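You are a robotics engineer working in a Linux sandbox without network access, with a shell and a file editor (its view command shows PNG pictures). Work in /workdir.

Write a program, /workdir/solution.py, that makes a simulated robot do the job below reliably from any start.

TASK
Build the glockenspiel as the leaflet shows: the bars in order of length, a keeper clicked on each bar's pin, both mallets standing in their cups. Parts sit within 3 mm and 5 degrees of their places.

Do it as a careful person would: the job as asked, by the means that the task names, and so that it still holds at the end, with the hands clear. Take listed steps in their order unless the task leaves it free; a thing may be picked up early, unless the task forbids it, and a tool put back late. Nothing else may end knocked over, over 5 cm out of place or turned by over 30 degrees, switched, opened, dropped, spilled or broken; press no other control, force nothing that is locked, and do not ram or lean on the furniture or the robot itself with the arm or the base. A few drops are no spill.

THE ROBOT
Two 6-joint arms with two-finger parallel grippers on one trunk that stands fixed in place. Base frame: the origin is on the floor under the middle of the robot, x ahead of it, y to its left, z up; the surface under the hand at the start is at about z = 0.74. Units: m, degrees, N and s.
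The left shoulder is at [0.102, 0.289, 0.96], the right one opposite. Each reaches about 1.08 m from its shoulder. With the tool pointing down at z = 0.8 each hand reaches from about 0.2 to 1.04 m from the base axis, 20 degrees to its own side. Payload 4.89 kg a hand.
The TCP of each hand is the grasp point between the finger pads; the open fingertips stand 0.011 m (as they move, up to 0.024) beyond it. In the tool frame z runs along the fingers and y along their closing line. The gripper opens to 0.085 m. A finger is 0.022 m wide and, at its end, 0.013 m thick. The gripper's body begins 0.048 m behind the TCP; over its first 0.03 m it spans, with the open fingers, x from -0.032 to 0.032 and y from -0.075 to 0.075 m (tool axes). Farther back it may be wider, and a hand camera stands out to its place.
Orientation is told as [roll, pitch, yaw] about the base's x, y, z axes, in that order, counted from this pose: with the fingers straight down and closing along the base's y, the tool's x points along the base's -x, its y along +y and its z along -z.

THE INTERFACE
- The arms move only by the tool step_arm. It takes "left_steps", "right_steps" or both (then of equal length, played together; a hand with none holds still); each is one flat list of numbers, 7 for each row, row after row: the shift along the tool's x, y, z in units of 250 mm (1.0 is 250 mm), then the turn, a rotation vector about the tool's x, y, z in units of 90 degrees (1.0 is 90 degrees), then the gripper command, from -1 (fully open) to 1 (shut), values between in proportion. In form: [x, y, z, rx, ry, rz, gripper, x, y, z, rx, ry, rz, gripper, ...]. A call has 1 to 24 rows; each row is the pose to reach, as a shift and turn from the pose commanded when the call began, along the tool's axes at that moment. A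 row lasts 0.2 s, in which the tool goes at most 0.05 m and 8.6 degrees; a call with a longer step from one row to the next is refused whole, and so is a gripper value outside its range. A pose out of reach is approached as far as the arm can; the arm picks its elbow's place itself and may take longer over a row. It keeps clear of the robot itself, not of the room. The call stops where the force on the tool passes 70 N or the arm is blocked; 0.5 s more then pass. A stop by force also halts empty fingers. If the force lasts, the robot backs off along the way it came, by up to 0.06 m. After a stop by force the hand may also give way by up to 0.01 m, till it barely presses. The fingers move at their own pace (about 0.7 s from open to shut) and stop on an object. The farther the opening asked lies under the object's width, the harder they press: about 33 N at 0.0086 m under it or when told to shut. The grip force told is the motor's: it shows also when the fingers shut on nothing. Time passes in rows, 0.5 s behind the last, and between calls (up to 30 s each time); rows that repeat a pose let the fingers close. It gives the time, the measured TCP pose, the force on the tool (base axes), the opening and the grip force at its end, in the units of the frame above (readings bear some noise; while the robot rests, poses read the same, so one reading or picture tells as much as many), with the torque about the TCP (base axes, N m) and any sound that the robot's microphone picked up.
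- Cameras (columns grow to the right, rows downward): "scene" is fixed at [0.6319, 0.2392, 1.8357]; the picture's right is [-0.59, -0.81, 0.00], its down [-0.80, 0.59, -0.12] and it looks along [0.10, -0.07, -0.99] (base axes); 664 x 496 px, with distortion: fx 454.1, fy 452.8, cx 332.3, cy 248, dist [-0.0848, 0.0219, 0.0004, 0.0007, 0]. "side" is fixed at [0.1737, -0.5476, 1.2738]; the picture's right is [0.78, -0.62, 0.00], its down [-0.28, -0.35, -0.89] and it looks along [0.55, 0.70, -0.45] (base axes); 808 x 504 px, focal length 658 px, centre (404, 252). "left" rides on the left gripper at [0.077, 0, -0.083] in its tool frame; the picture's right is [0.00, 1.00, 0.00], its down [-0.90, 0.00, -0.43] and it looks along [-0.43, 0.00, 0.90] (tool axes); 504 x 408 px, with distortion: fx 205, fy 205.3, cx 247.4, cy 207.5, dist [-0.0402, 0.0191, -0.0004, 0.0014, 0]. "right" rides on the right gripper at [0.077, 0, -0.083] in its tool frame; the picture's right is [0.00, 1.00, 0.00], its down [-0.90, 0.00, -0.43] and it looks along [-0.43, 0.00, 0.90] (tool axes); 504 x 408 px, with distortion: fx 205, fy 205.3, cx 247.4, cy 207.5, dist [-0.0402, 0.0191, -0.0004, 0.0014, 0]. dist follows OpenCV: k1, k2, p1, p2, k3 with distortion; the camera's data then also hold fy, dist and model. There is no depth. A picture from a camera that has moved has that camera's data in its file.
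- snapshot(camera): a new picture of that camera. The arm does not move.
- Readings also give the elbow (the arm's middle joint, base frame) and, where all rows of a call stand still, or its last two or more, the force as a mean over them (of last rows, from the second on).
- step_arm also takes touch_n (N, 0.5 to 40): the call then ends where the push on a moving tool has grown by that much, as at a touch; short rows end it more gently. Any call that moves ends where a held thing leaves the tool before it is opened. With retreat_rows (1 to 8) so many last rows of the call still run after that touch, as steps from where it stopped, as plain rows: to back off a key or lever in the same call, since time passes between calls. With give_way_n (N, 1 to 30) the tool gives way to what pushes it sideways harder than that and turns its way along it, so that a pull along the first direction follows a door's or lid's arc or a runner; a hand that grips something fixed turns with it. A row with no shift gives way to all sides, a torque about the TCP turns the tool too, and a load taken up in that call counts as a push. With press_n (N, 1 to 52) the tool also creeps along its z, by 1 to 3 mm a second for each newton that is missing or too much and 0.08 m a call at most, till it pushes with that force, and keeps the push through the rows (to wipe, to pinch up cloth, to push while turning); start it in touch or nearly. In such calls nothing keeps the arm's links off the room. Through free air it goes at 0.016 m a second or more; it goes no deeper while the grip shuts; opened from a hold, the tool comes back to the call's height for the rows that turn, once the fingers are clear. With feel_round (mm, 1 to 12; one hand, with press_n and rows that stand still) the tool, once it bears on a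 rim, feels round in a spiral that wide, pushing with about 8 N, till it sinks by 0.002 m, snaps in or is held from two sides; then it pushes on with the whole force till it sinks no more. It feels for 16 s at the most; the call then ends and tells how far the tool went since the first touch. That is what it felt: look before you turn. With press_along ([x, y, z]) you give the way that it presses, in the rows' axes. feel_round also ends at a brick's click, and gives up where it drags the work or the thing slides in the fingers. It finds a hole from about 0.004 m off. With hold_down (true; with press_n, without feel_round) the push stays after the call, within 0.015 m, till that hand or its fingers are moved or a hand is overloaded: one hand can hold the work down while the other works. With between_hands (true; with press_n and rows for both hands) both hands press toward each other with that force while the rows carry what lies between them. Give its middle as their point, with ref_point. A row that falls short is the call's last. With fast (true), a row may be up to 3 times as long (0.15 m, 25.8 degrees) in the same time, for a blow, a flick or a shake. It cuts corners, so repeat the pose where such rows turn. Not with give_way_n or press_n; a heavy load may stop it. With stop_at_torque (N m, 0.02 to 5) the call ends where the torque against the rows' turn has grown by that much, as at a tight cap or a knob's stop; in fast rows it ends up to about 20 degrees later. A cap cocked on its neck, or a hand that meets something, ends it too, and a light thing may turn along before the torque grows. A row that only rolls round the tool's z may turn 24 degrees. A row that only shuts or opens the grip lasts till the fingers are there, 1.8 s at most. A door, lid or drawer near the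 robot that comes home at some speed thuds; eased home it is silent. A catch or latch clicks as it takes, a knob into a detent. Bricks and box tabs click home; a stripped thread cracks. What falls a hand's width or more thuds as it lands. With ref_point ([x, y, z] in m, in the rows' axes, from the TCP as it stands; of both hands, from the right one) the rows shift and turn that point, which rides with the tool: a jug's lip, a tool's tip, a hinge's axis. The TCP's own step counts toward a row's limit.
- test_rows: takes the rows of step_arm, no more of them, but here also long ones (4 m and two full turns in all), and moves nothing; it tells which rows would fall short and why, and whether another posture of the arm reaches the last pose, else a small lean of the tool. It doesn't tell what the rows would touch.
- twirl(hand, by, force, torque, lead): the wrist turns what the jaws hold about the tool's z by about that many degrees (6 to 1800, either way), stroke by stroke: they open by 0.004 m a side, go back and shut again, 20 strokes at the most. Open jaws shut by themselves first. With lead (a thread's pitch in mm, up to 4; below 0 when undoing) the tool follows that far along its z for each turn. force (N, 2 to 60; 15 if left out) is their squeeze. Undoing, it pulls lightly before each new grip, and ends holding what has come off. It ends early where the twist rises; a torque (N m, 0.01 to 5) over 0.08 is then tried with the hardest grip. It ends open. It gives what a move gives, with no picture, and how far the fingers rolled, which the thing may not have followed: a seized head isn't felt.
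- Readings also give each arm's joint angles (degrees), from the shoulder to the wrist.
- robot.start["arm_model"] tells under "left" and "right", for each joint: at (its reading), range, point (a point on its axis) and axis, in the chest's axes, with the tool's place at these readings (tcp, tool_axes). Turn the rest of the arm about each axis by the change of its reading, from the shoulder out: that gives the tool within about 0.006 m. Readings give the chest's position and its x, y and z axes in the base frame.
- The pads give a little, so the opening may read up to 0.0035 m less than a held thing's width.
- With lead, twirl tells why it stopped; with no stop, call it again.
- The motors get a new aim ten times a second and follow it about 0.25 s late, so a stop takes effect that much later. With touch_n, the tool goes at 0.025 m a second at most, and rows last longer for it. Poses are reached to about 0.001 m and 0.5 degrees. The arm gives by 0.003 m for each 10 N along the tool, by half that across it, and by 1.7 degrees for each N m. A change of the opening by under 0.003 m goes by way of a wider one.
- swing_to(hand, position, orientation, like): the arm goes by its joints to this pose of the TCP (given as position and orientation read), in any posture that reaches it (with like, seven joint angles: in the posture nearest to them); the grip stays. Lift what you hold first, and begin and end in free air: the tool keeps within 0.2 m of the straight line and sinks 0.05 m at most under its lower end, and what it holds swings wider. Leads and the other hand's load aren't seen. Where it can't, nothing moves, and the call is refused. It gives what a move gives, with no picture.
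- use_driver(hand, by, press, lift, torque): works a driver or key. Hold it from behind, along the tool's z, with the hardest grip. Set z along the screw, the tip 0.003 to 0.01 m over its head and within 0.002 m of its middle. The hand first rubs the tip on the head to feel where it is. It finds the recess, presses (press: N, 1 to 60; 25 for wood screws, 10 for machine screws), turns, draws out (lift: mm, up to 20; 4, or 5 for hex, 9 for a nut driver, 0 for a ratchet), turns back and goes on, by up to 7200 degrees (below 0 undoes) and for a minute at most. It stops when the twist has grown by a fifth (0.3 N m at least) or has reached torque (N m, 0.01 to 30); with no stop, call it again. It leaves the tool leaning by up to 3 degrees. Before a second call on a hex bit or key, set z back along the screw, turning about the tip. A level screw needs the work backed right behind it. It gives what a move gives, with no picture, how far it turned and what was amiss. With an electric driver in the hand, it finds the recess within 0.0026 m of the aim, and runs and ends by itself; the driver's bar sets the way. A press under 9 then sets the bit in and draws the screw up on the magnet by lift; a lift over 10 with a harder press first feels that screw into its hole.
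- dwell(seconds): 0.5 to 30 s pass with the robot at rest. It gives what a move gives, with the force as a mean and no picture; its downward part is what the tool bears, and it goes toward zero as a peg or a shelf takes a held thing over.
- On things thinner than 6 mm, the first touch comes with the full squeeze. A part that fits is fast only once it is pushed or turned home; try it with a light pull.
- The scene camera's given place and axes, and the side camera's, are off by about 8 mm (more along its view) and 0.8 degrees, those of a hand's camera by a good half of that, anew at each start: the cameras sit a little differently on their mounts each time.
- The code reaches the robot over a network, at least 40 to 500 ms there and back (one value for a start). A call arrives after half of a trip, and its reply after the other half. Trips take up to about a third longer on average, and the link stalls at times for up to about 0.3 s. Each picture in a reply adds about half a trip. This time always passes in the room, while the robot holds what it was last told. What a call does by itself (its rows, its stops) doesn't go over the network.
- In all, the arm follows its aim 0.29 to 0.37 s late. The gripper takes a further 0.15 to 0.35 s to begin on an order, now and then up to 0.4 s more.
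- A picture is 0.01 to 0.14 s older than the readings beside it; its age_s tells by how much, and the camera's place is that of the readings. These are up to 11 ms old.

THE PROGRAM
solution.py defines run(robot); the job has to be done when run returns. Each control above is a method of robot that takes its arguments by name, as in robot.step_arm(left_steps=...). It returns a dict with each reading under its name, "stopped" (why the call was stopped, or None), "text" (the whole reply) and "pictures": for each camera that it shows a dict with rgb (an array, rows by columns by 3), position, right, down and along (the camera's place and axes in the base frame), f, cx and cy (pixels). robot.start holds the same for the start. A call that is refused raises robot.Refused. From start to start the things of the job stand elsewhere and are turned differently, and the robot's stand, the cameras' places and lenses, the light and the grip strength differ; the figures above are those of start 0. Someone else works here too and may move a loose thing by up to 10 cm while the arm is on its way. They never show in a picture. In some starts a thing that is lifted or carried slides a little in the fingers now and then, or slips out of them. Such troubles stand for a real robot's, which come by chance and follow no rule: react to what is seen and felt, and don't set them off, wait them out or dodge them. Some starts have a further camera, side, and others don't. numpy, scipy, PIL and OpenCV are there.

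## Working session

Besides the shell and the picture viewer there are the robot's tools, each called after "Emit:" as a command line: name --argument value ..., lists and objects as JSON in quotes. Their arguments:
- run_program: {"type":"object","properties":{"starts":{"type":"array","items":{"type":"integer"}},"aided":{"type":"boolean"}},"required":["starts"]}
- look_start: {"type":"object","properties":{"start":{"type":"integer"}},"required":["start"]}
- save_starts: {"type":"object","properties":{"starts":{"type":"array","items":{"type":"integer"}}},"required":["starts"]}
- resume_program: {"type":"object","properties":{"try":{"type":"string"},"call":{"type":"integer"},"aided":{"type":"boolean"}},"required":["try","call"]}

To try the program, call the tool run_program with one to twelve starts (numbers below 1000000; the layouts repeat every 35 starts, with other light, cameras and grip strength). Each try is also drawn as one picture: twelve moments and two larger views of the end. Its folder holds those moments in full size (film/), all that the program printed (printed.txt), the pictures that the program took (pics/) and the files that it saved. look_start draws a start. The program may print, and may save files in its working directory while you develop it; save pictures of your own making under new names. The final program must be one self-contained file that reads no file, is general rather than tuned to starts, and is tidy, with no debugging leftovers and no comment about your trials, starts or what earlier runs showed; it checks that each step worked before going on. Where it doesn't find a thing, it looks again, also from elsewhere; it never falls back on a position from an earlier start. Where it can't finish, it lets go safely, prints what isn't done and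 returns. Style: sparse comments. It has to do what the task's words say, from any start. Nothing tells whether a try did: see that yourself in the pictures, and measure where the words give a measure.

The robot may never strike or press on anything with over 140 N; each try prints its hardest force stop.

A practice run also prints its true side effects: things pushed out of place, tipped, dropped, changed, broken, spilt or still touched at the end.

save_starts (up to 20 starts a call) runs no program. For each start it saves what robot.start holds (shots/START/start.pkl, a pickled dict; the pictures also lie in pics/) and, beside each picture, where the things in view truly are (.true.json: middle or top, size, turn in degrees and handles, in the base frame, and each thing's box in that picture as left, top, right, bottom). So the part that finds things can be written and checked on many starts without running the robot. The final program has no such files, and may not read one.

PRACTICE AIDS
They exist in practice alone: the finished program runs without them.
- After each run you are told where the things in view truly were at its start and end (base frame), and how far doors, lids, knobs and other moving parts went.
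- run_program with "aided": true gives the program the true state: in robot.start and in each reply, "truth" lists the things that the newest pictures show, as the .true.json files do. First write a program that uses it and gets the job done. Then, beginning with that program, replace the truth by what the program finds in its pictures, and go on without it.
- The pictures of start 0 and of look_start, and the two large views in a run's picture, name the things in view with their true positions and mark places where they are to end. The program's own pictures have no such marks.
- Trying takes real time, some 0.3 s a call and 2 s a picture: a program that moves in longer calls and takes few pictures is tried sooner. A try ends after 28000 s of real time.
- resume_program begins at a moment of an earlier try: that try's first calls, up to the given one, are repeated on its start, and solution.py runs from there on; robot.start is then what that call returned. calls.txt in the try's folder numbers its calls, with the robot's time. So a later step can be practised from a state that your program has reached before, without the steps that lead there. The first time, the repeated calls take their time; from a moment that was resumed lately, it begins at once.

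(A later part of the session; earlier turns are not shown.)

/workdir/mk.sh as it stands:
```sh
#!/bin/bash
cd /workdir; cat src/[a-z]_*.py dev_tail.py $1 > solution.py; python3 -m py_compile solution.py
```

```bash
cd /workdir && ./mk.sh && python3 -m py_compile solution.py && wc -l src/*.py && ls
```

```text
   119 src/a_base.py
   128 src/b_arm.py
   104 src/c_view.py
   267 src/d_fit.py
    86 src/d_search.py
   198 src/e_parts.py
   311 src/f_find.py
   179 src/g_hand.py
   275 src/h_plan.py
   579 src/i_job.py
  2246 total
__pycache__
cal0.py
crop.py
dev_tail.py
dev_util.py
dims.py
dv.py
e.py
e1.py
e2.py
e3.py
e4.py
e5.py
e5h.py
e6.py
e7.py
e8.py
e9.py
ed.py
explib.py
geo.py
mk.sh
mont.py
my
pics
res.py
runs
shots
sm.py
solution.py
src
src_029
src_031
st.py
start0
t.py
t1.py
t10.py
t11.py
t12.py
t13.py
t14.py
t15.py
t2.py
t20.py
t21.py
t22.py
t23.py
t24.py
t25.py
t26.py
t27.py
t28.py
t29.py
t3.py
t4.py
t5.py
t6.py
t7.py
t8.py
t8b.py
t9.py
tab.py
x1.py
x2.py
x3.py
x4.py
x5.py
x6.py
```

```bash
cd /workdir && cat src/a_base.py src/b_arm.py src/c_view.py
```

```text
"""Builds the glockenspiel: two rails, eight bars, eight keepers, two mallets."""
import collections
import itertools

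import cv2
import numpy as np
from scipy.optimize import least_squares
from scipy.spatial.transform import Rotation

MM = 0.001
AHEAD, LEFT, UP = np.eye(3)
DOWNWARD = np.diag([-1.0, 1.0, -1.0])


class Trouble(Exception):
    """A step did not work."""


# ---------------------------------------------------------------- geometry

def unit(v):
    v = np.asarray(v, float)
    return v / np.maximum(np.linalg.norm(v, axis=-1, keepdims=True), 1e-12)


def dist(a, b=0.0):
    return float(np.linalg.norm(np.subtract(a, b)))


def rot(vector):
    return cv2.Rodrigues(np.array(vector, float))[0]


def rotvec(R):
    return Rotation.from_matrix(R).as_rotvec()


def about(axis, degrees):
    return rot(unit(axis) * np.radians(degrees))


def between(a, b):
    """Rotation vector of the shortest turn from direction a to direction b."""
    a, b = unit(a), unit(b)
    c = np.cross(a, b)
    if dist(c) < 1e-9 and a @ b < 0:
        return np.pi * unit(np.cross(a, [0.6, 0.8, 0.0]))
    return unit(c) * np.arctan2(dist(c), a @ b)


def angle(a, b):
    return float(np.degrees(np.arccos(np.clip(unit(a) @ unit(b), -1, 1))))


def wrap(degrees, period=360.0):
    return (degrees + period / 2) % period - period / 2


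def bearing(v):
    return float(np.degrees(np.arctan2(v[1], v[0])))


class Pose:
    def __init__(self, p=(0, 0, 0), R=np.eye(3)):
        self.p, self.R = np.array(p, float), np.array(R, float)

    def __matmul__(self, other):
        return Pose(self.R @ other.p + self.p, self.R @ other.R)

    def __call__(self, points):
        return np.asarray(points, float) @ self.R.T + self.p

    def inv(self):
        return Pose(-self.R.T @ self.p, self.R.T)

    def shifted(self, by):
        return Pose(self.p + by, self.R)

    def raised(self, by):
        return self.shifted(UP * by)

    def at_height(self, z):
        return self.raised(z - self.p[2])

    def nudged(self, x):
        """Shifted by x[:3] and turned by x[3:] in its own axes."""
        return self @ Pose(x[:3], rot(x[3:6]))

    def turn_to(self, other):
        return float(np.degrees(dist(rotvec(self.R.T @ other.R))))

    @property
    def yaw(self):
        return bearing(self.R[:, 0])

    @property
    def tilt(self):
        return angle(self.R[:, 2], UP)


def flat(x, y, z, yaw=0.0):
    return Pose([x, y, z], about(UP, yaw))


def tool_axes(yaw=0.0, pitch=0.0):
    """Fingers down, turned by yaw; a positive pitch lifts the camera, a negative one lowers it."""
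    return about(UP, yaw) @ about(LEFT, pitch) @ DOWNWARD


def withdrawn(tool, by, axial=False):
    """The tool moved upward in the plane of its pads, or (axial) twice as far back along its fingers."""
    closing = tool.R[:, 1]
    return tool.shifted(by * (-2 * tool.R[:, 2] if axial else unit(UP - closing[2] * closing)))


def same(a, b, shift=0.5 * MM, turn=0.5):
    return dist(a.p, b.p) < shift and a.turn_to(b) < turn


# ---------------------------------------------------------------- arms

class Kinematics:
    JOINTS = [0, 1, 3, 4, 5, 6]

    def __init__(self, model, chest):
        pick = lambda key: np.array(model[key], float)[self.JOINTS]
        self.zero, self.limits = pick("at"), pick("range")
        self.points, self.axes = chest(pick("point")), unit(pick("axis")) @ chest.R.T
        axes = np.array(model["tool_axes"], float).T
        self.tool = chest @ Pose(model["tcp"], Rotation.from_matrix(axes).as_matrix())

    def forward(self, q):
        T, points, axes = Pose(), [], []
        for turn, point, axis in zip(np.radians(q - self.zero), self.points, self.axes):
            points.append(T(point))
            axes.append(T.R @ axis)
            R = rot(axis * turn)
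            T = T @ Pose(point - R @ point, R)
        return T @ self.tool, np.array(points), np.array(axes)

    def solve(self, goal, elbow=9.0):
        """Joint angles for a pose with the elbow up, or None."""
        q = self.zero.copy()
        out = goal.p - 0.24 * goal.R[:, 2] - self.points[0]
        if dist(out) > 0.94:
            return None
        swing = wrap(bearing(out) - bearing(self.tool.p - self.points[0]))
        q[0] += swing * self.axes[0, 2]
        for step in range(40):
            T, points, axes = self.forward(q)
            if step == 0:
                spin = rotvec(T.R.T @ rot(between(goal.R[:, 2], T.R[:, 2])) @ goal.R)[2]
                q[5] += np.degrees(spin) * np.sign(axes[5] @ T.R[:, 2])
                continue
            error = np.r_[goal.p - T.p, 0.3 * rotvec(goal.R @ T.R.T)]
            if dist(error) < 3e-4:
                q[5] = wrap(q[5])
                inside = (q > self.limits[:, 0] + 4).all() and (q < self.limits[:, 1] - 4).all()
                return q if inside and q[2] > elbow and 20 < q[4] < 160 else None
            J = np.vstack([np.cross(axes, T.p - points).T, 0.3 * axes.T])
            change = np.degrees(J.T @ np.linalg.solve(J @ J.T + 2e-5 * np.eye(6), error))
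            q += change * min(1.0, 25.0 / np.abs(change).max())
            q[2] = max(q[2], 3.0)
        return None


class Arm:
    FULL = 0.085

    def __init__(self, robot, name):
        self.robot, self.name = robot, name
        start = robot.start
        chest = Pose(start["chest position"], np.array(start["chest axes"], float).T)
        self.kin = Kinematics(start["arm_model"][name], chest)
        self.side = 1 if name == "left" else -1
        self.bias = np.zeros(3)
        self.note(start)
        self.aim = self.pose
        self.opening = self.FULL if self.width > 0.08 else self.width

    def note(self, reply):
        read = lambda key: reply[f"{self.name}_{key}"]
        R = Rotation.from_euler("xyz", read("orientation"), degrees=True).as_matrix() @ DOWNWARD
        self.pose = Pose(read("position") + self.bias, R)
        self.force = np.array(read("force"), float)
        self.width, self.squeeze = read("gripper_width"), read("finger_force")
        self.joints = np.array(read("joint angles"), float)[Kinematics.JOINTS]
        self.stopped, self.text = reply["stopped"], reply["text"]

    def reaches(self, pose, elbow=9.0):
        return self.kin.solve(pose, elbow) is not None

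    def _heading(self, pose, q):
        """Lean and yaw of the tool, the yaw unwrapped as the wrist has to turn."""
        lean = between(-UP, pose.R[:, 2])
        yaw = bearing((rot(lean).T @ pose.R @ DOWNWARD)[:, 0])
        wrist = self.side * (q[5] - q[0])
        return np.r_[lean, np.radians(wrist + wrap(yaw - wrist))]

    def path(self, stops, speed=0.2, turning=38.0, ease=True):
        """The rows from the commanded pose through the stops, slowing down at the end."""
        rows, here = [], self.aim
        heading = self._heading(here, self.joints)
        for stop in stops:
            q = self.kin.solve(stop, 4)
            if q is None:
                raise Trouble(f"the {self.name} hand does not reach {stop.p.round(3)}")
            goal = self._heading(stop, q)
            turn = np.degrees(dist(goal[:3], heading[:3]) + abs(goal[3] - heading[3]))
            n = int(np.ceil(5 * max(dist(stop.p, here.p) / speed, turn / turning, 0.01)))
            shares = list(np.arange(1, n + 1) / n)
            if ease and stop is stops[-1] and (dist(stop.p, here.p) / n > 8 * MM or turn / n > 2):
                shares[-1:] = [1 - 0.35 / n, 1 - 0.08 / n, 1.0]
            for s in shares:
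                h = heading + s * (goal - heading)
                rows.append(Pose(here.p + s * (stop.p - here.p), rot(h[:3]) @ rot(UP * h[3]) @ DOWNWARD))
            here, heading = stop, goal
        return rows

    def play(self, rows, **options):
        """Runs the rows; False if the call ended early."""
        grip = float(np.clip(1 - 2 * self.opening / self.FULL, -1, 1))
        while rows:
            part, rows, steps = rows[:24], rows[24:], []
            for row in part:
                change = self.aim.inv() @ row
                steps += [*(change.p / 0.25), *(rotvec(change.R) / (np.pi / 2)), grip]
            self.note(self.robot.step_arm(**{f"{self.name}_steps": [float(s) for s in steps]}, **options))
            self.aim = part[-1]
            if self.stopped or "out of reach" in self.text or "press_n" in options:
                self.aim = self.pose
                return False
        # The commanded pose is not told; in free air the readings scatter about it.
        off = self.aim.inv() @ self.pose
        if dist(self.force) < 3:
            share = 1.0 if dist(off.p) > 5 * MM else 0.25
            self.aim = self.aim.nudged(share * np.r_[off.p, rotvec(off.R)])
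        return True

    def move(self, *stops, speed=0.2, turning=38.0, **options):
        return self.play(self.path(stops, speed, turning), **options)

    def grip(self, opening):
        self.opening = opening
        self.play([self.aim])


# ---------------------------------------------------------------- pictures

# Hue, its tolerance, range of saturation, range of brightness; all relative to the grey mat.
COLOURS = {
    "red": (0, 6, 0.28, 2, 0.5, 9), "orange": (22, 7, 0.3, 2, 1.15, 9), "yellow": (48, 6, 0.4, 2, 0.7, 9),
    "green": (122, 16, 0.16, 2, 0.35, 9), "teal": (182, 12, 0.25, 2, 0.5, 9), "blue": (228, 12, 0.25, 2, 0.45, 9),
    "purple": (280, 14, 0.2, 2, 0.45, 9), "white": (0, 180, -1, 0.13, 1.55, 99), "grey": (0, 180, -1, 0.07, 0.55, 9),
    "pale": (0, 180, -1, 0.17, 0.5, 9), "black": (0, 180, -1, 0.2, 0.01, 0.48), "brown": (18, 6, 0.2, 0.56, 0.3, 1.05),
    "straw": (45, 5, 0.33, 0.6, 0.7, 9),
}


def within(x, low, high, soft):
    return np.exp(-(np.maximum(np.maximum(low - x, x - high), 0) / soft) ** 2)


class View:
    """One picture; `mount` corrects the camera's given pose."""

    def __init__(self, picture, mount=Pose(), grey=(150, 150, 150), tool=None, fingers=()):
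        self.rgb = np.asarray(picture["rgb"], np.float32)
        axes = np.column_stack([picture["right"], picture["down"], picture["along"]])
        self.given = Pose(picture["position"], Rotation.from_matrix(axes).as_matrix())
        self.focal = np.array([picture["f"], picture.get("fy", picture["f"])], float)
        self.centre = np.array([picture["cx"], picture["cy"]], float)
        self.lens = np.array(picture.get("dist", np.zeros(5)), float)
        self.size = np.array(self.rgb.shape[1::-1])
        self.tool, self.fingers = tool, fingers
        self.adjust(mount, grey)

    def adjust(self, mount, grey):
        self.mount, self.grey, self.maps = mount, np.array(grey, np.float32), {}
        blind = np.zeros(self.rgb.shape[:2], np.uint8)
        for box in self.fingers:
            hull = cv2.convexHull(np.round(self.project(self.tool(box.corners()))).astype(np.int32))
            cv2.fillConvexPoly(blind, hull, 1)
        self.blind = cv2.dilate(blind, np.ones((5, 5), np.uint8))

    @property
    def pose(self):
        return self.given @ self.mount

    def pixels(self, local):
        z = np.maximum(local[..., 2], 1e-4)
        x, y = np.clip(local[..., 0] / z, -2, 2), np.clip(local[..., 1] / z, -2, 2)
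        k1, k2, p1, p2, k3 = self.lens
        r2 = x * x + y * y
        g = 1 + r2 * (k1 + r2 * (k2 + r2 * k3))
        bent = [x * g + 2 * p1 * x * y + p2 * (r2 + 2 * x * x), y * g + p1 * (r2 + 2 * y * y) + 2 * p2 * x * y]
        return np.stack(bent, -1) * self.focal + self.centre

    def project(self, points):
        return self.pixels(self.pose.inv()(points))

    def rays(self, pixels):
        K = np.array([[self.focal[0], 0, self.centre[0]], [0, self.focal[1], self.centre[1]], [0, 0, 1]])
        xy = cv2.undistortPoints(np.array(pixels, float).reshape(-1, 1, 2), K, self.lens)[:, 0]
        return unit(np.c_[xy, np.ones(len(xy))] @ self.pose.R.T)

    def on_plane(self, pixels, z):
        rays, eye = self.rays(pixels), self.pose.p
        return eye + rays * ((z - eye[2]) / np.minimum(rays[:, 2], -1e-3))[:, None]

    def colours(self, pixels, image=None):
        image = self.rgb if image is None else image
        xy = np.asarray(pixels, np.float32).reshape(-1, 2)
        padded = np.resize(xy, (len(xy) // 512 + 1, 512, 2))
        out = cv2.remap(image, padded, None, cv2.INTER_LINEAR, borderMode=cv2.BORDER_REPLICATE)
        return out.reshape(-1, *image.shape[2:])[:len(xy)].reshape(np.shape(pixels)[:-1] + image.shape[2:])

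    def shows(self, pixels, margin=3):
        inside = ((pixels > margin) & (pixels < self.size - 1 - margin)).all(-1)
        i = np.clip(np.round(pixels), 0, self.size - 1).astype(int)
        return inside & (self.blind[i[..., 1], i[..., 0]] == 0)

    def likeness(self, colour):
        """Per pixel: how well it has that colour, and whether it shows the room at all."""
        if colour not in self.maps:
            r, g, b = cv2.split(cv2.GaussianBlur(self.rgb, (0, 0), 0.7) / self.grey)
            u, v, bright = r - (g + b) / 2, 0.866 * (g - b), np.maximum(np.maximum(r, g), b) + 0.01
            hue, off, dull, vivid, dark, light = COLOURS[colour]
            like = within(wrap(np.degrees(np.arctan2(v, u)) - hue), -off, off, 5)
            like *= within(np.hypot(u, v) / bright, dull, vivid, 0.07)
            if colour == "white":  # told from grey by its surroundings, which share its light
                grey = like * (bright > 0.55) + 1e-3
                bright = (bright * cv2.blur(grey, (121, 121)) / cv2.blur(grey * bright, (121, 121))) ** 2.5
            like *= within(np.log(bright), np.log(dark), np.log(light), 0.2)
            seen = np.pad(self.blind[1:-1, 1:-1] == 0, 1)
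            self.maps[colour] = np.dstack([like * seen, seen]).astype(np.float32)
        return self.maps[colour]


def mat_grey(views):
    """The commonest dull colour on the table."""
    floor = np.mgrid[0.55:0.95:0.005, -0.35:0.45:0.005, MAT_Z:MAT_Z + 0.001].reshape(3, -1).T
    colours = np.vstack([v.colours(px[v.shows(px)]) for v in views for px in [v.project(floor)]]) + 1
    tint = np.log(colours[:, [0, 2]] / colours[:, [1]])
    dull = (np.abs(tint[:, 0] - tint[:, 1]) < 0.33) & (np.abs(tint).max(1) < 0.22) & (colours[:, 1] > 60)
    tint, colours = tint[dull], colours[dull]
    trials = tint[::len(tint) // 200 + 1]
    near = np.linalg.norm(trials[:, None] - tint, axis=2) < 0.025
    return np.median(colours[near[near.sum(1).argmax()]], axis=0)
```

```bash
cd /workdir && cat src/d_fit.py src/d_search.py 
```

```text
# ---------------------------------------------------------------- fitting shapes to pictures

class Box:
    def __init__(self, low, high, pose=Pose(), scale=MM):
        self.low, self.high = np.minimum(low, high) * scale, np.maximum(low, high) * scale
        self.pose = pose

    def placed(self, pose):
        return Box(self.low, self.high, pose @ self.pose, 1.0)

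    def corners(self):
        return self.pose(list(itertools.product(*zip(self.low, self.high))))

    def distance(self, point):
        local = self.pose.inv()(point)
        return np.linalg.norm(local - np.clip(local, self.low, self.high), axis=-1)

    def covers(self, points, margin=0.0):
        """Which points lie over or under the box."""
        local = self.pose.inv()(points)[..., :2]
        return ((local > self.low[:2] - margin) & (local < self.high[:2] + margin)).all(-1)

    def entry(self, eye, ways):
        """After how many lengths each way from the eye enters the box."""
        origin, ways = self.pose.inv()(eye), ways @ self.pose.R + 1e-9
        a, b = (self.low - origin) / ways, (self.high - origin) / ways
        enter, leave = np.minimum(a, b).max(1), np.maximum(a, b).min(1)
        return np.where((enter < leave) & (leave > 0), enter, np.inf)

    def hides(self, eye, points):
        return self.entry(eye, points - eye) < 1 - MM / np.linalg.norm(points - eye, axis=1)


class Solids:
    """Many boxes, for clearance checks."""

    def __init__(self, boxes):
        self.middle = np.array([box.pose((box.low + box.high) / 2) for box in boxes])
        self.axes = np.array([box.pose.R.T for box in boxes])
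        self.half = np.array([(box.high - box.low) / 2 for box in boxes])
        self.corners = np.vstack([box.corners() for box in boxes])

    def lowest(self, pose):
        return pose(self.corners)[:, 2].min()

    def gap(self, pose, other, far=0.04):
        """The least distance from these boxes, carried to a pose, to the other ones."""
        offset = other.middle - pose(self.middle)[:, None]
        rough = np.abs(np.einsum("jab,ijb->ija", other.axes, offset)) - other.half
        i, j = np.nonzero(rough.max(2) < np.linalg.norm(self.half, axis=1)[:, None] + far)
        A, B = self.axes[i] @ pose.R.T, other.axes[j]
        tests = np.hstack([A, B, unit(np.cross(A[:, :, None], B[:, None]) + 1e-7).reshape(-1, 9, 3)])
        width = lambda axes, half: (np.abs(tests @ axes.transpose(0, 2, 1)) * half[:, None]).sum(2)
        apart = np.abs((tests * offset[i, j][:, None]).sum(2)) - width(A, self.half[i]) - width(B, other.half[j])
        return float(apart.max(1).min(initial=far))


class Shape:
    """Solids that hide things, and the edges of a part that a picture can show. Sizes in mm."""

    def __init__(self, dark=False, blurred=False):
        self.solids, self.edges, self.rounds = [], [], []
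        self.dark, self.blurred = dark, blurred

    def line(self, a, b, out, drop=0.0, n=None):
        """The edge of an upper face; `out` points away from the face, `drop` is the wall under it."""
        a, b = np.array(a, float), np.array(b, float)
        n = n or int(np.clip(dist(a, b) / 3, 4, 26))
        trim = 1.8 / dist(a, b)
        for s in np.linspace(trim, 1 - trim, n):
            self.edges.append([*(a + s * (b - a)) * MM, *unit(b - a), *out, 0, 0, -drop * MM])
        return self

    def block(self, x0, x1, y0, y1, z0, z1, sides="xXyY"):
        self.solids.append(Box([x0, y0, z0], [x1, y1, z1]))
        lines = {"x": ([x0, y0, z1], [x0, y1, z1], [-1, 0, 0]), "X": ([x1, y0, z1], [x1, y1, z1], [1, 0, 0]),
                 "y": ([x0, y0, z1], [x1, y0, z1], [0, -1, 0]), "Y": ([x0, y1, z1], [x1, y1, z1], [0, 1, 0])}
        for side in sides:
            self.line(*lines[side], drop=z1 - z0)
        return self

    def ring(self, x, y, z, radius, n=16):
        for t in np.arange(n) * 2 * np.pi / n:
            c, s = np.cos(t), np.sin(t)
            self.edges.append([(x + radius * c) * MM, (y + radius * s) * MM, z * MM, -s, c, 0, c, s, 0, 0, 0, 0])
        return self

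    def rod(self, a, b, radius, n):
        """The two sides of a round rod."""
        a, b = np.array(a, float) * MM, np.array(b, float) * MM

        def outline(eye):
            axis, centres = unit(b - a), np.linspace(a, b, n)
            toward = (eye - a) - axis * ((eye - a) @ axis)
            k = min(radius * MM / dist(toward), 0.9)
            outs = [k * unit(toward) + s * np.sqrt(1 - k * k) * unit(np.cross(axis, toward)) for s in (1, -1)]
            return np.vstack([np.c_[centres + radius * MM * out, np.tile([*axis, *out, 0, 0, 0], (n, 1))] for out in outs])
        self.rounds.append(outline)
        return self

    def ball(self, centre, radius, toward=(0, 0, 1), spread=180, n=20):
        """The outline of a ball, within `spread` degrees of a direction."""
        centre = np.array(centre, float) * MM

        def outline(eye):
            w = unit(eye - centre)
            u = unit(np.cross(w, np.cross(toward, w) + 1e-9))
            t = np.radians(spread) * ((np.arange(n) + 0.5) / n * 2 - 1)[:, None]
            radial, k = u * np.cos(t) + np.cross(w, u) * np.sin(t), radius * MM / dist(eye, centre)
            out = k * w + np.sqrt(1 - k * k) * radial
            return np.c_[centre + radius * MM * out, np.cross(w, radial), out, np.zeros((n, 3))]
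        self.rounds.append(outline)
        return self

    def hull(self, points, n):
        """The outline of the convex body round these points."""
        points = np.array(points, float) * MM
        middle = points.mean(0)

        def outline(eye):
            w = unit(middle - eye)
            u = unit(np.cross(w, [0.6, 0.8, 0.01]))
            rays = points - eye
            seen = rays @ np.c_[u, np.cross(w, u)] / (rays @ w)[:, None]
            order = cv2.convexHull(np.float32(1000 * seen), returnPoints=False)[:, 0]
            order = np.r_[order, order[0]]
            way = np.r_[0, np.cumsum(np.linalg.norm(np.diff(seen[order], axis=0), axis=1))]
            at = (np.arange(n) + 0.5) / n * way[-1]
            k = np.searchsorted(way, at) - 1
            side = points[order[k + 1]] - points[order[k]]
            P = points[order[k]] + side * ((at - way[k]) / (way[k + 1] - way[k]))[:, None]
            out = unit(np.cross(side, P - eye))
            return np.c_[P, unit(side), out * np.sign((out * (P - middle)).sum(1))[:, None], np.zeros((n, 3))]
        self.rounds.append(outline)
        return self

    def cuboid(self, box):
        """The edges of that face of a box which shows most."""
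        half, middle, axes = (box.high - box.low) / 2, (box.high + box.low) / 2, np.eye(3)

        def outline(eye):
            k, rows = np.argmax(np.abs(eye - middle) / half), []
            face = np.sign(eye - middle)[k] * half[k] * axes[k]
            for (i, j), s in itertools.product(itertools.permutations({0, 1, 2} - {k}), (1, -1)):
                t = np.linspace(-1, 1, int(np.clip(half[j] / MM, 3, 26)))[:, None] * (half[j] - 1.8 * MM)
                points = middle + face + s * half[i] * axes[i] + t * axes[j]
                rows.append(np.c_[points, np.tile([*axes[j], *(s * axes[i]), *(-2 * face)], (len(t), 1))])
            return np.vstack(rows)
        self.rounds.append(outline)
        self.solids.append(box)
        return self

    def include(self, other, pose):
        def outline(eye):
            return other.outline(pose.inv()(eye)) @ np.kron(np.eye(4), pose.R.T) + np.r_[pose.p, np.zeros(9)]
        self.rounds.append(outline)
        self.solids += [box.placed(pose) for box in other.solids]
        return self

    def outline(self, eye):
        """Rows of point, tangent, outward direction and the way down the wall."""
        return np.vstack([np.reshape(self.edges, (-1, 12))] + [make(eye) for make in self.rounds])


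class Match:
    """Where one picture shows the edges of a shape that lies near a pose."""

    def __init__(self, view, shape, pose, reach, hiding=()):
        self.view = view
        local = view.pose.inv() @ pose
        eye = local.inv().p
        rows = shape.outline(eye)
        P, tangent, out, drop = rows[:, :3], rows[:, 3:6], rows[:, 6:9], rows[:, 9:]
        pixel = view.pixels(local(P))
        along = unit(view.pixels(local(P + 0.2 * MM * tangent)) - pixel)
        normal = along[:, ::-1] * [1, -1]
        normal *= np.sign(((view.pixels(local(P + 0.2 * MM * out)) - pixel) * normal).sum(1) + 1e-12)[:, None]
        wall = ((view.pixels(local(P + drop)) - pixel) * normal).sum(1)
        narrow = (wall > 0.6) & (wall < 3.5)
        keep = view.shows(pixel) & (local(P)[:, 2] > 0.03) & (shape.blurred | ~narrow)
        keep &= ~drop.any(1) | ((unit(P - eye) * unit(drop)).sum(1) > 0.2)
        for box in shape.solids:
            keep &= ~box.hides(eye, P)
        both = pose(np.vstack([P, P + 2 * MM * out]))
        for box in hiding:
            keep &= ~box.hides(view.pose.p, both).reshape(2, -1).any(0)
        self.index = np.flatnonzero(keep)
        self.points, self.normal, pixel, along = P[keep], normal[keep], pixel[keep], along[keep]
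        brighter = np.where(narrow & (wall > 1.3), -1, shape.dark)[keep]
        self.offset, self.strength = self.search(pixel, along, reach, brighter)
        self.target = (pixel * self.normal).sum(1) + self.offset
        self.weight = np.clip(self.strength / 0.08, 0, 1) * (self.strength > 0.025)

    def search(self, pixel, along, reach, brighter):
        """The nearest strong edges; `brighter` is 1 or -1 where their outer side is known to be brighter or darker."""
        if not len(pixel):
            return np.zeros(0), np.zeros(0)
        t = np.arange(-reach - 1.5, reach + 1.51, 0.5)
        line = pixel[:, None] + t[None, :, None] * self.normal[:, None]
        profile = sum(self.view.colours(line + s * along[:, None]) for s in (-0.8, 0, 0.8)) / 3
        step, t = profile[:, 3:] - profile[:, :-3], t[3:] - 0.75
        mean = unit(profile[:, 3:] + profile[:, :-3] + 20)
        shade = (step * mean).sum(-1)
        change = np.sqrt(shade ** 2 + 4 * np.maximum((step ** 2).sum(-1) - shade ** 2, 0))
        change = np.where(brighter[:, None] == 0, change, np.maximum(brighter[:, None] * shade, 0))
        peak = (change[:, 1:-1] >= change[:, :-2]) & (change[:, 1:-1] >= change[:, 2:])
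        score = peak * np.sqrt(change[:, 1:-1]) * np.exp(-0.7 * (t[1:-1] / reach) ** 2)
        row, i = np.arange(len(pixel)), score.argmax(1) + 1
        a, b, c = change[row, i - 1], change[row, i], change[row, i + 1]
        shift = np.clip(0.25 * (c - a) / np.maximum(2 * b - a - c, 1e-6), -0.3, 0.3)
        level = np.linalg.norm(profile[row, i + 1], axis=-1) + 50
        return t[i] + shift, (b - 0.5 * change.min(1)) / level * peak[row, i - 1]

    def errors(self, pose, mount=None):
        camera = self.view.given @ (mount or self.view.mount)
        return (self.view.pixels((camera.inv() @ pose)(self.points)) * self.normal).sum(1) - self.target


def robust_solve(errors, weights, spread, scale, x=None):
    """Least squares without the outliers; x stays within about `spread` of zero. Gives x and its doubt."""
    free, doubt = np.flatnonzero(spread), np.zeros(len(spread))
    x, prior = np.zeros(len(spread)) if x is None else x.copy(), 1 / spread[free] ** 2
    for i in range(4):
        e = errors(x)
        if i % 2 == 0:
            J = np.column_stack([(errors(x + 1e-5 * (np.arange(len(x)) == k)) - e) / 1e-5 for k in free])
        w = weights / (1 + (e / (scale * (2.0 if i == 0 else 1.0))) ** 2) ** 2
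        H = J.T @ (J * w[:, None]) + np.diag(prior)
        x[free] -= np.linalg.solve(H, J.T @ (w * e) + prior * x[free])
    doubt[free] = np.sqrt(np.diag(np.linalg.inv(H)))
    return x, doubt


def freedom(x=0.0, y=0.0, z=0.0, rx=0.0, ry=0.0, rz=0.0):
    return np.r_[np.array([x, y, z]) * MM, np.radians([rx, ry, rz])]


LYING = freedom(x=10, y=10, rz=6)
LOOSE = freedom(10, 10, 10, 12, 8, 6)
NARROW, WIDE = (3, 2, 1.5), (6, 3, 2, 1.5)  # how far edges are sought, in pixels, round by round


class Fit:
    """The pose of a shape in some pictures, and the share of its edges that were found."""

    def __init__(self, shape, start, views, spread=LYING, reaches=WIDE, hiding=(), pivot=None):
        pivot = pivot or flat(*start.p, start.yaw)
        x, rest = np.zeros(6), pivot.inv() @ start
        for reach in reaches:
            matches = [Match(view, shape, pivot.nudged(x) @ rest, reach, hiding) for view in views]
            weights = np.concatenate([m.weight for m in matches])

            def errors(step):
                pose = pivot.nudged(step) @ rest
                return np.concatenate([m.errors(pose) for m in matches])
            x, self.doubt = robust_solve(errors, weights, spread, 0.35 * reach, x)
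        left = errors(x)
        self.pose, self.change, self.count = pivot.nudged(x) @ rest, x, len(left)
        self.share = float((weights * (np.abs(left) < 0.7)).sum() / (len(left) + 3))
        self.closeness = float((weights / (1 + (left / 0.4) ** 2)).sum() / (len(left) + 3))


def best_fit(shape, starts, views, spread, hiding=(), searches=(NARROW, WIDE)):
    fits = [Fit(shape, start, views, spread, reaches, hiding) for start in starts for reaches in searches]
    return max(fits, key=lambda fit: fit.closeness)


# ---------------------------------------------------------------- searching pictures by colour

def grid(xs, ys, z):
    return np.array([[x, y, z] for x in xs for y in ys], float)


def border(x0, x1, y0, y1, z, nx, ny):
    """Points along the four sides of a rectangle."""
    xs, ys = np.linspace(x0, x1, nx + 2)[1:-1], np.linspace(y0, y1, ny + 2)[1:-1]
    return np.vstack([grid(xs, [y0, y1], z), grid([x0, x1], ys, z)])


class Pattern:
    """Groups of colour, weight and points (mm) at which a thing has, or must not have, that colour."""

    def __init__(self, *groups, rolls=False):
        self.rolls = rolls
        self.groups = [(colour, weight, np.array(points, float) * MM) for colour, weight, points in groups]
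        self.random = np.random.default_rng(0)

    def scores(self, p, R, views):
        facing = [np.clip((unit(v.pose.p - p) * R[:, :, 2]).sum(1) / 0.3, 0, 1)[:, None, None] for v in views]
        total = 0.0
        for colour, weight, points in self.groups:
            world = p[:, None] + points @ R.transpose(0, 2, 1)
            shown = sum(f * v.colours(v.project(world), v.likeness(colour)) for f, v in zip(facing, views))
            total = total + weight * ((shown[..., 0] + 0.015) / (shown[..., 1] + 0.05)).mean(1)
        return total

    def score(self, pose, views):
        return float(self.scores(pose.p[None], pose.R[None], views)[0])

    def climb(self, poses, views, spread, rounds=14, tries=12):
        """Improves each pose by random steps; gives (score, pose), the best first."""
        p, R = np.array([pose.p for pose in poses]), np.array([pose.R for pose in poses])
        rows = np.arange(len(p))
        for size in np.geomspace(1.0, 0.1, rounds):
            x = self.random.normal(size=(len(p), tries, 6)) * spread * size
            x[:, 0] = 0
            moved = p[:, None] + x[..., :3] @ R.transpose(0, 2, 1)
            turned = R[:, None] @ Rotation.from_rotvec(x[..., 3:].reshape(-1, 3)).as_matrix().reshape(-1, tries, 3, 3)
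            scores = self.scores(moved.reshape(-1, 3), turned.reshape(-1, 3, 3), views).reshape(-1, tries)
            best = scores.argmax(1)
            p, R, top = moved[rows, best], turned[rows, best], scores[rows, best]
        return [(top[i], Pose(p[i], R[i])) for i in np.argsort(-top)]

    def best(self, p, R, views, spread, count=6):
        """The best few distinct poses that grow from these seeds."""
        seeds, result = np.argsort(-self.scores(p, R, views))[:40], []
        for score, pose in self.climb([Pose(p[i], R[i]) for i in seeds], views, spread):
            if all(dist(pose.p, other.p) > 0.015 or pose.turn_to(other) > 20 for _, other in result):
                result.append((score, pose))
        return result[:count]

    def around(self, views, guess, dx, dy, turn):
        """Searches near a pose."""
        x = self.random.uniform(-1, 1, (4000, 3)) * [dx, dy, np.radians(turn)]
        R = guess.R @ Rotation.from_rotvec(x[:, 2:] * UP).as_matrix()
        return self.best(guess(x * [1, 1, 0]), R, views, LYING)

    def search(self, views, region, height=None, taken=()):
        """Searches where a region shows the first colour, but not in the boxes that are taken.

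        The thing lies level at the height, or anyhow if none is given."""
        colour, _, points = self.groups[0]
        spots = region.pose(self.random.uniform(region.low, region.high, (60000 if height else 150000, 3)))
        spots[:, 2] = height + points[:, 2].mean() if height else self.random.uniform(TABLE_Z, MAT_Z + 0.07, len(spots))
        found, seen = sum(v.colours(v.project(spots), v.likeness(colour)) for v in views).T
        chance = (found / (seen + (0.05 if height else 0.5))).astype(float) ** 3 + 1e-9
        for box in taken:
            chance[box.covers(spots, 4 * MM) & (box.distance(spots) < 0.012)] = 1e-12
        spots = self.random.choice(spots, 3000 if height else 6000, p=chance / chance.sum())

        # Two spots on a long thing tell its direction.
        count, long = len(spots), np.ptp(points, axis=0) * [1, 1, 0]
        ways = spots[self.random.integers(count, size=(count, 30))] - spots[:, None]
        way = unit(ways[np.arange(count), np.abs(np.linalg.norm(ways, axis=2) - 0.45 * dist(long)).argmin(1)])
        yaw = np.arctan2(way[:, 1], way[:, 0]) - np.pi / 2 * (long[1] > long[0])
        yaw[::3] = self.random.uniform(-np.pi, np.pi, len(yaw[::3]))
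        roll = self.random.choice(np.radians([0, 0, 0, 40, -40, 85, -85]), count) * (not height and self.rolls)
        R = Rotation.from_euler("ZYX", np.c_[yaw, -np.arcsin(way[:, 2]), roll]).as_matrix()
        R[1::2] = R[1::2] @ about(UP, 180)
        p = spots - np.einsum("nij,nj->ni", R, self.random.choice(points, count))
        p[:, 2] = height or p[:, 2]
        return self.best(p, R, views, LYING if height else LOOSE)
```

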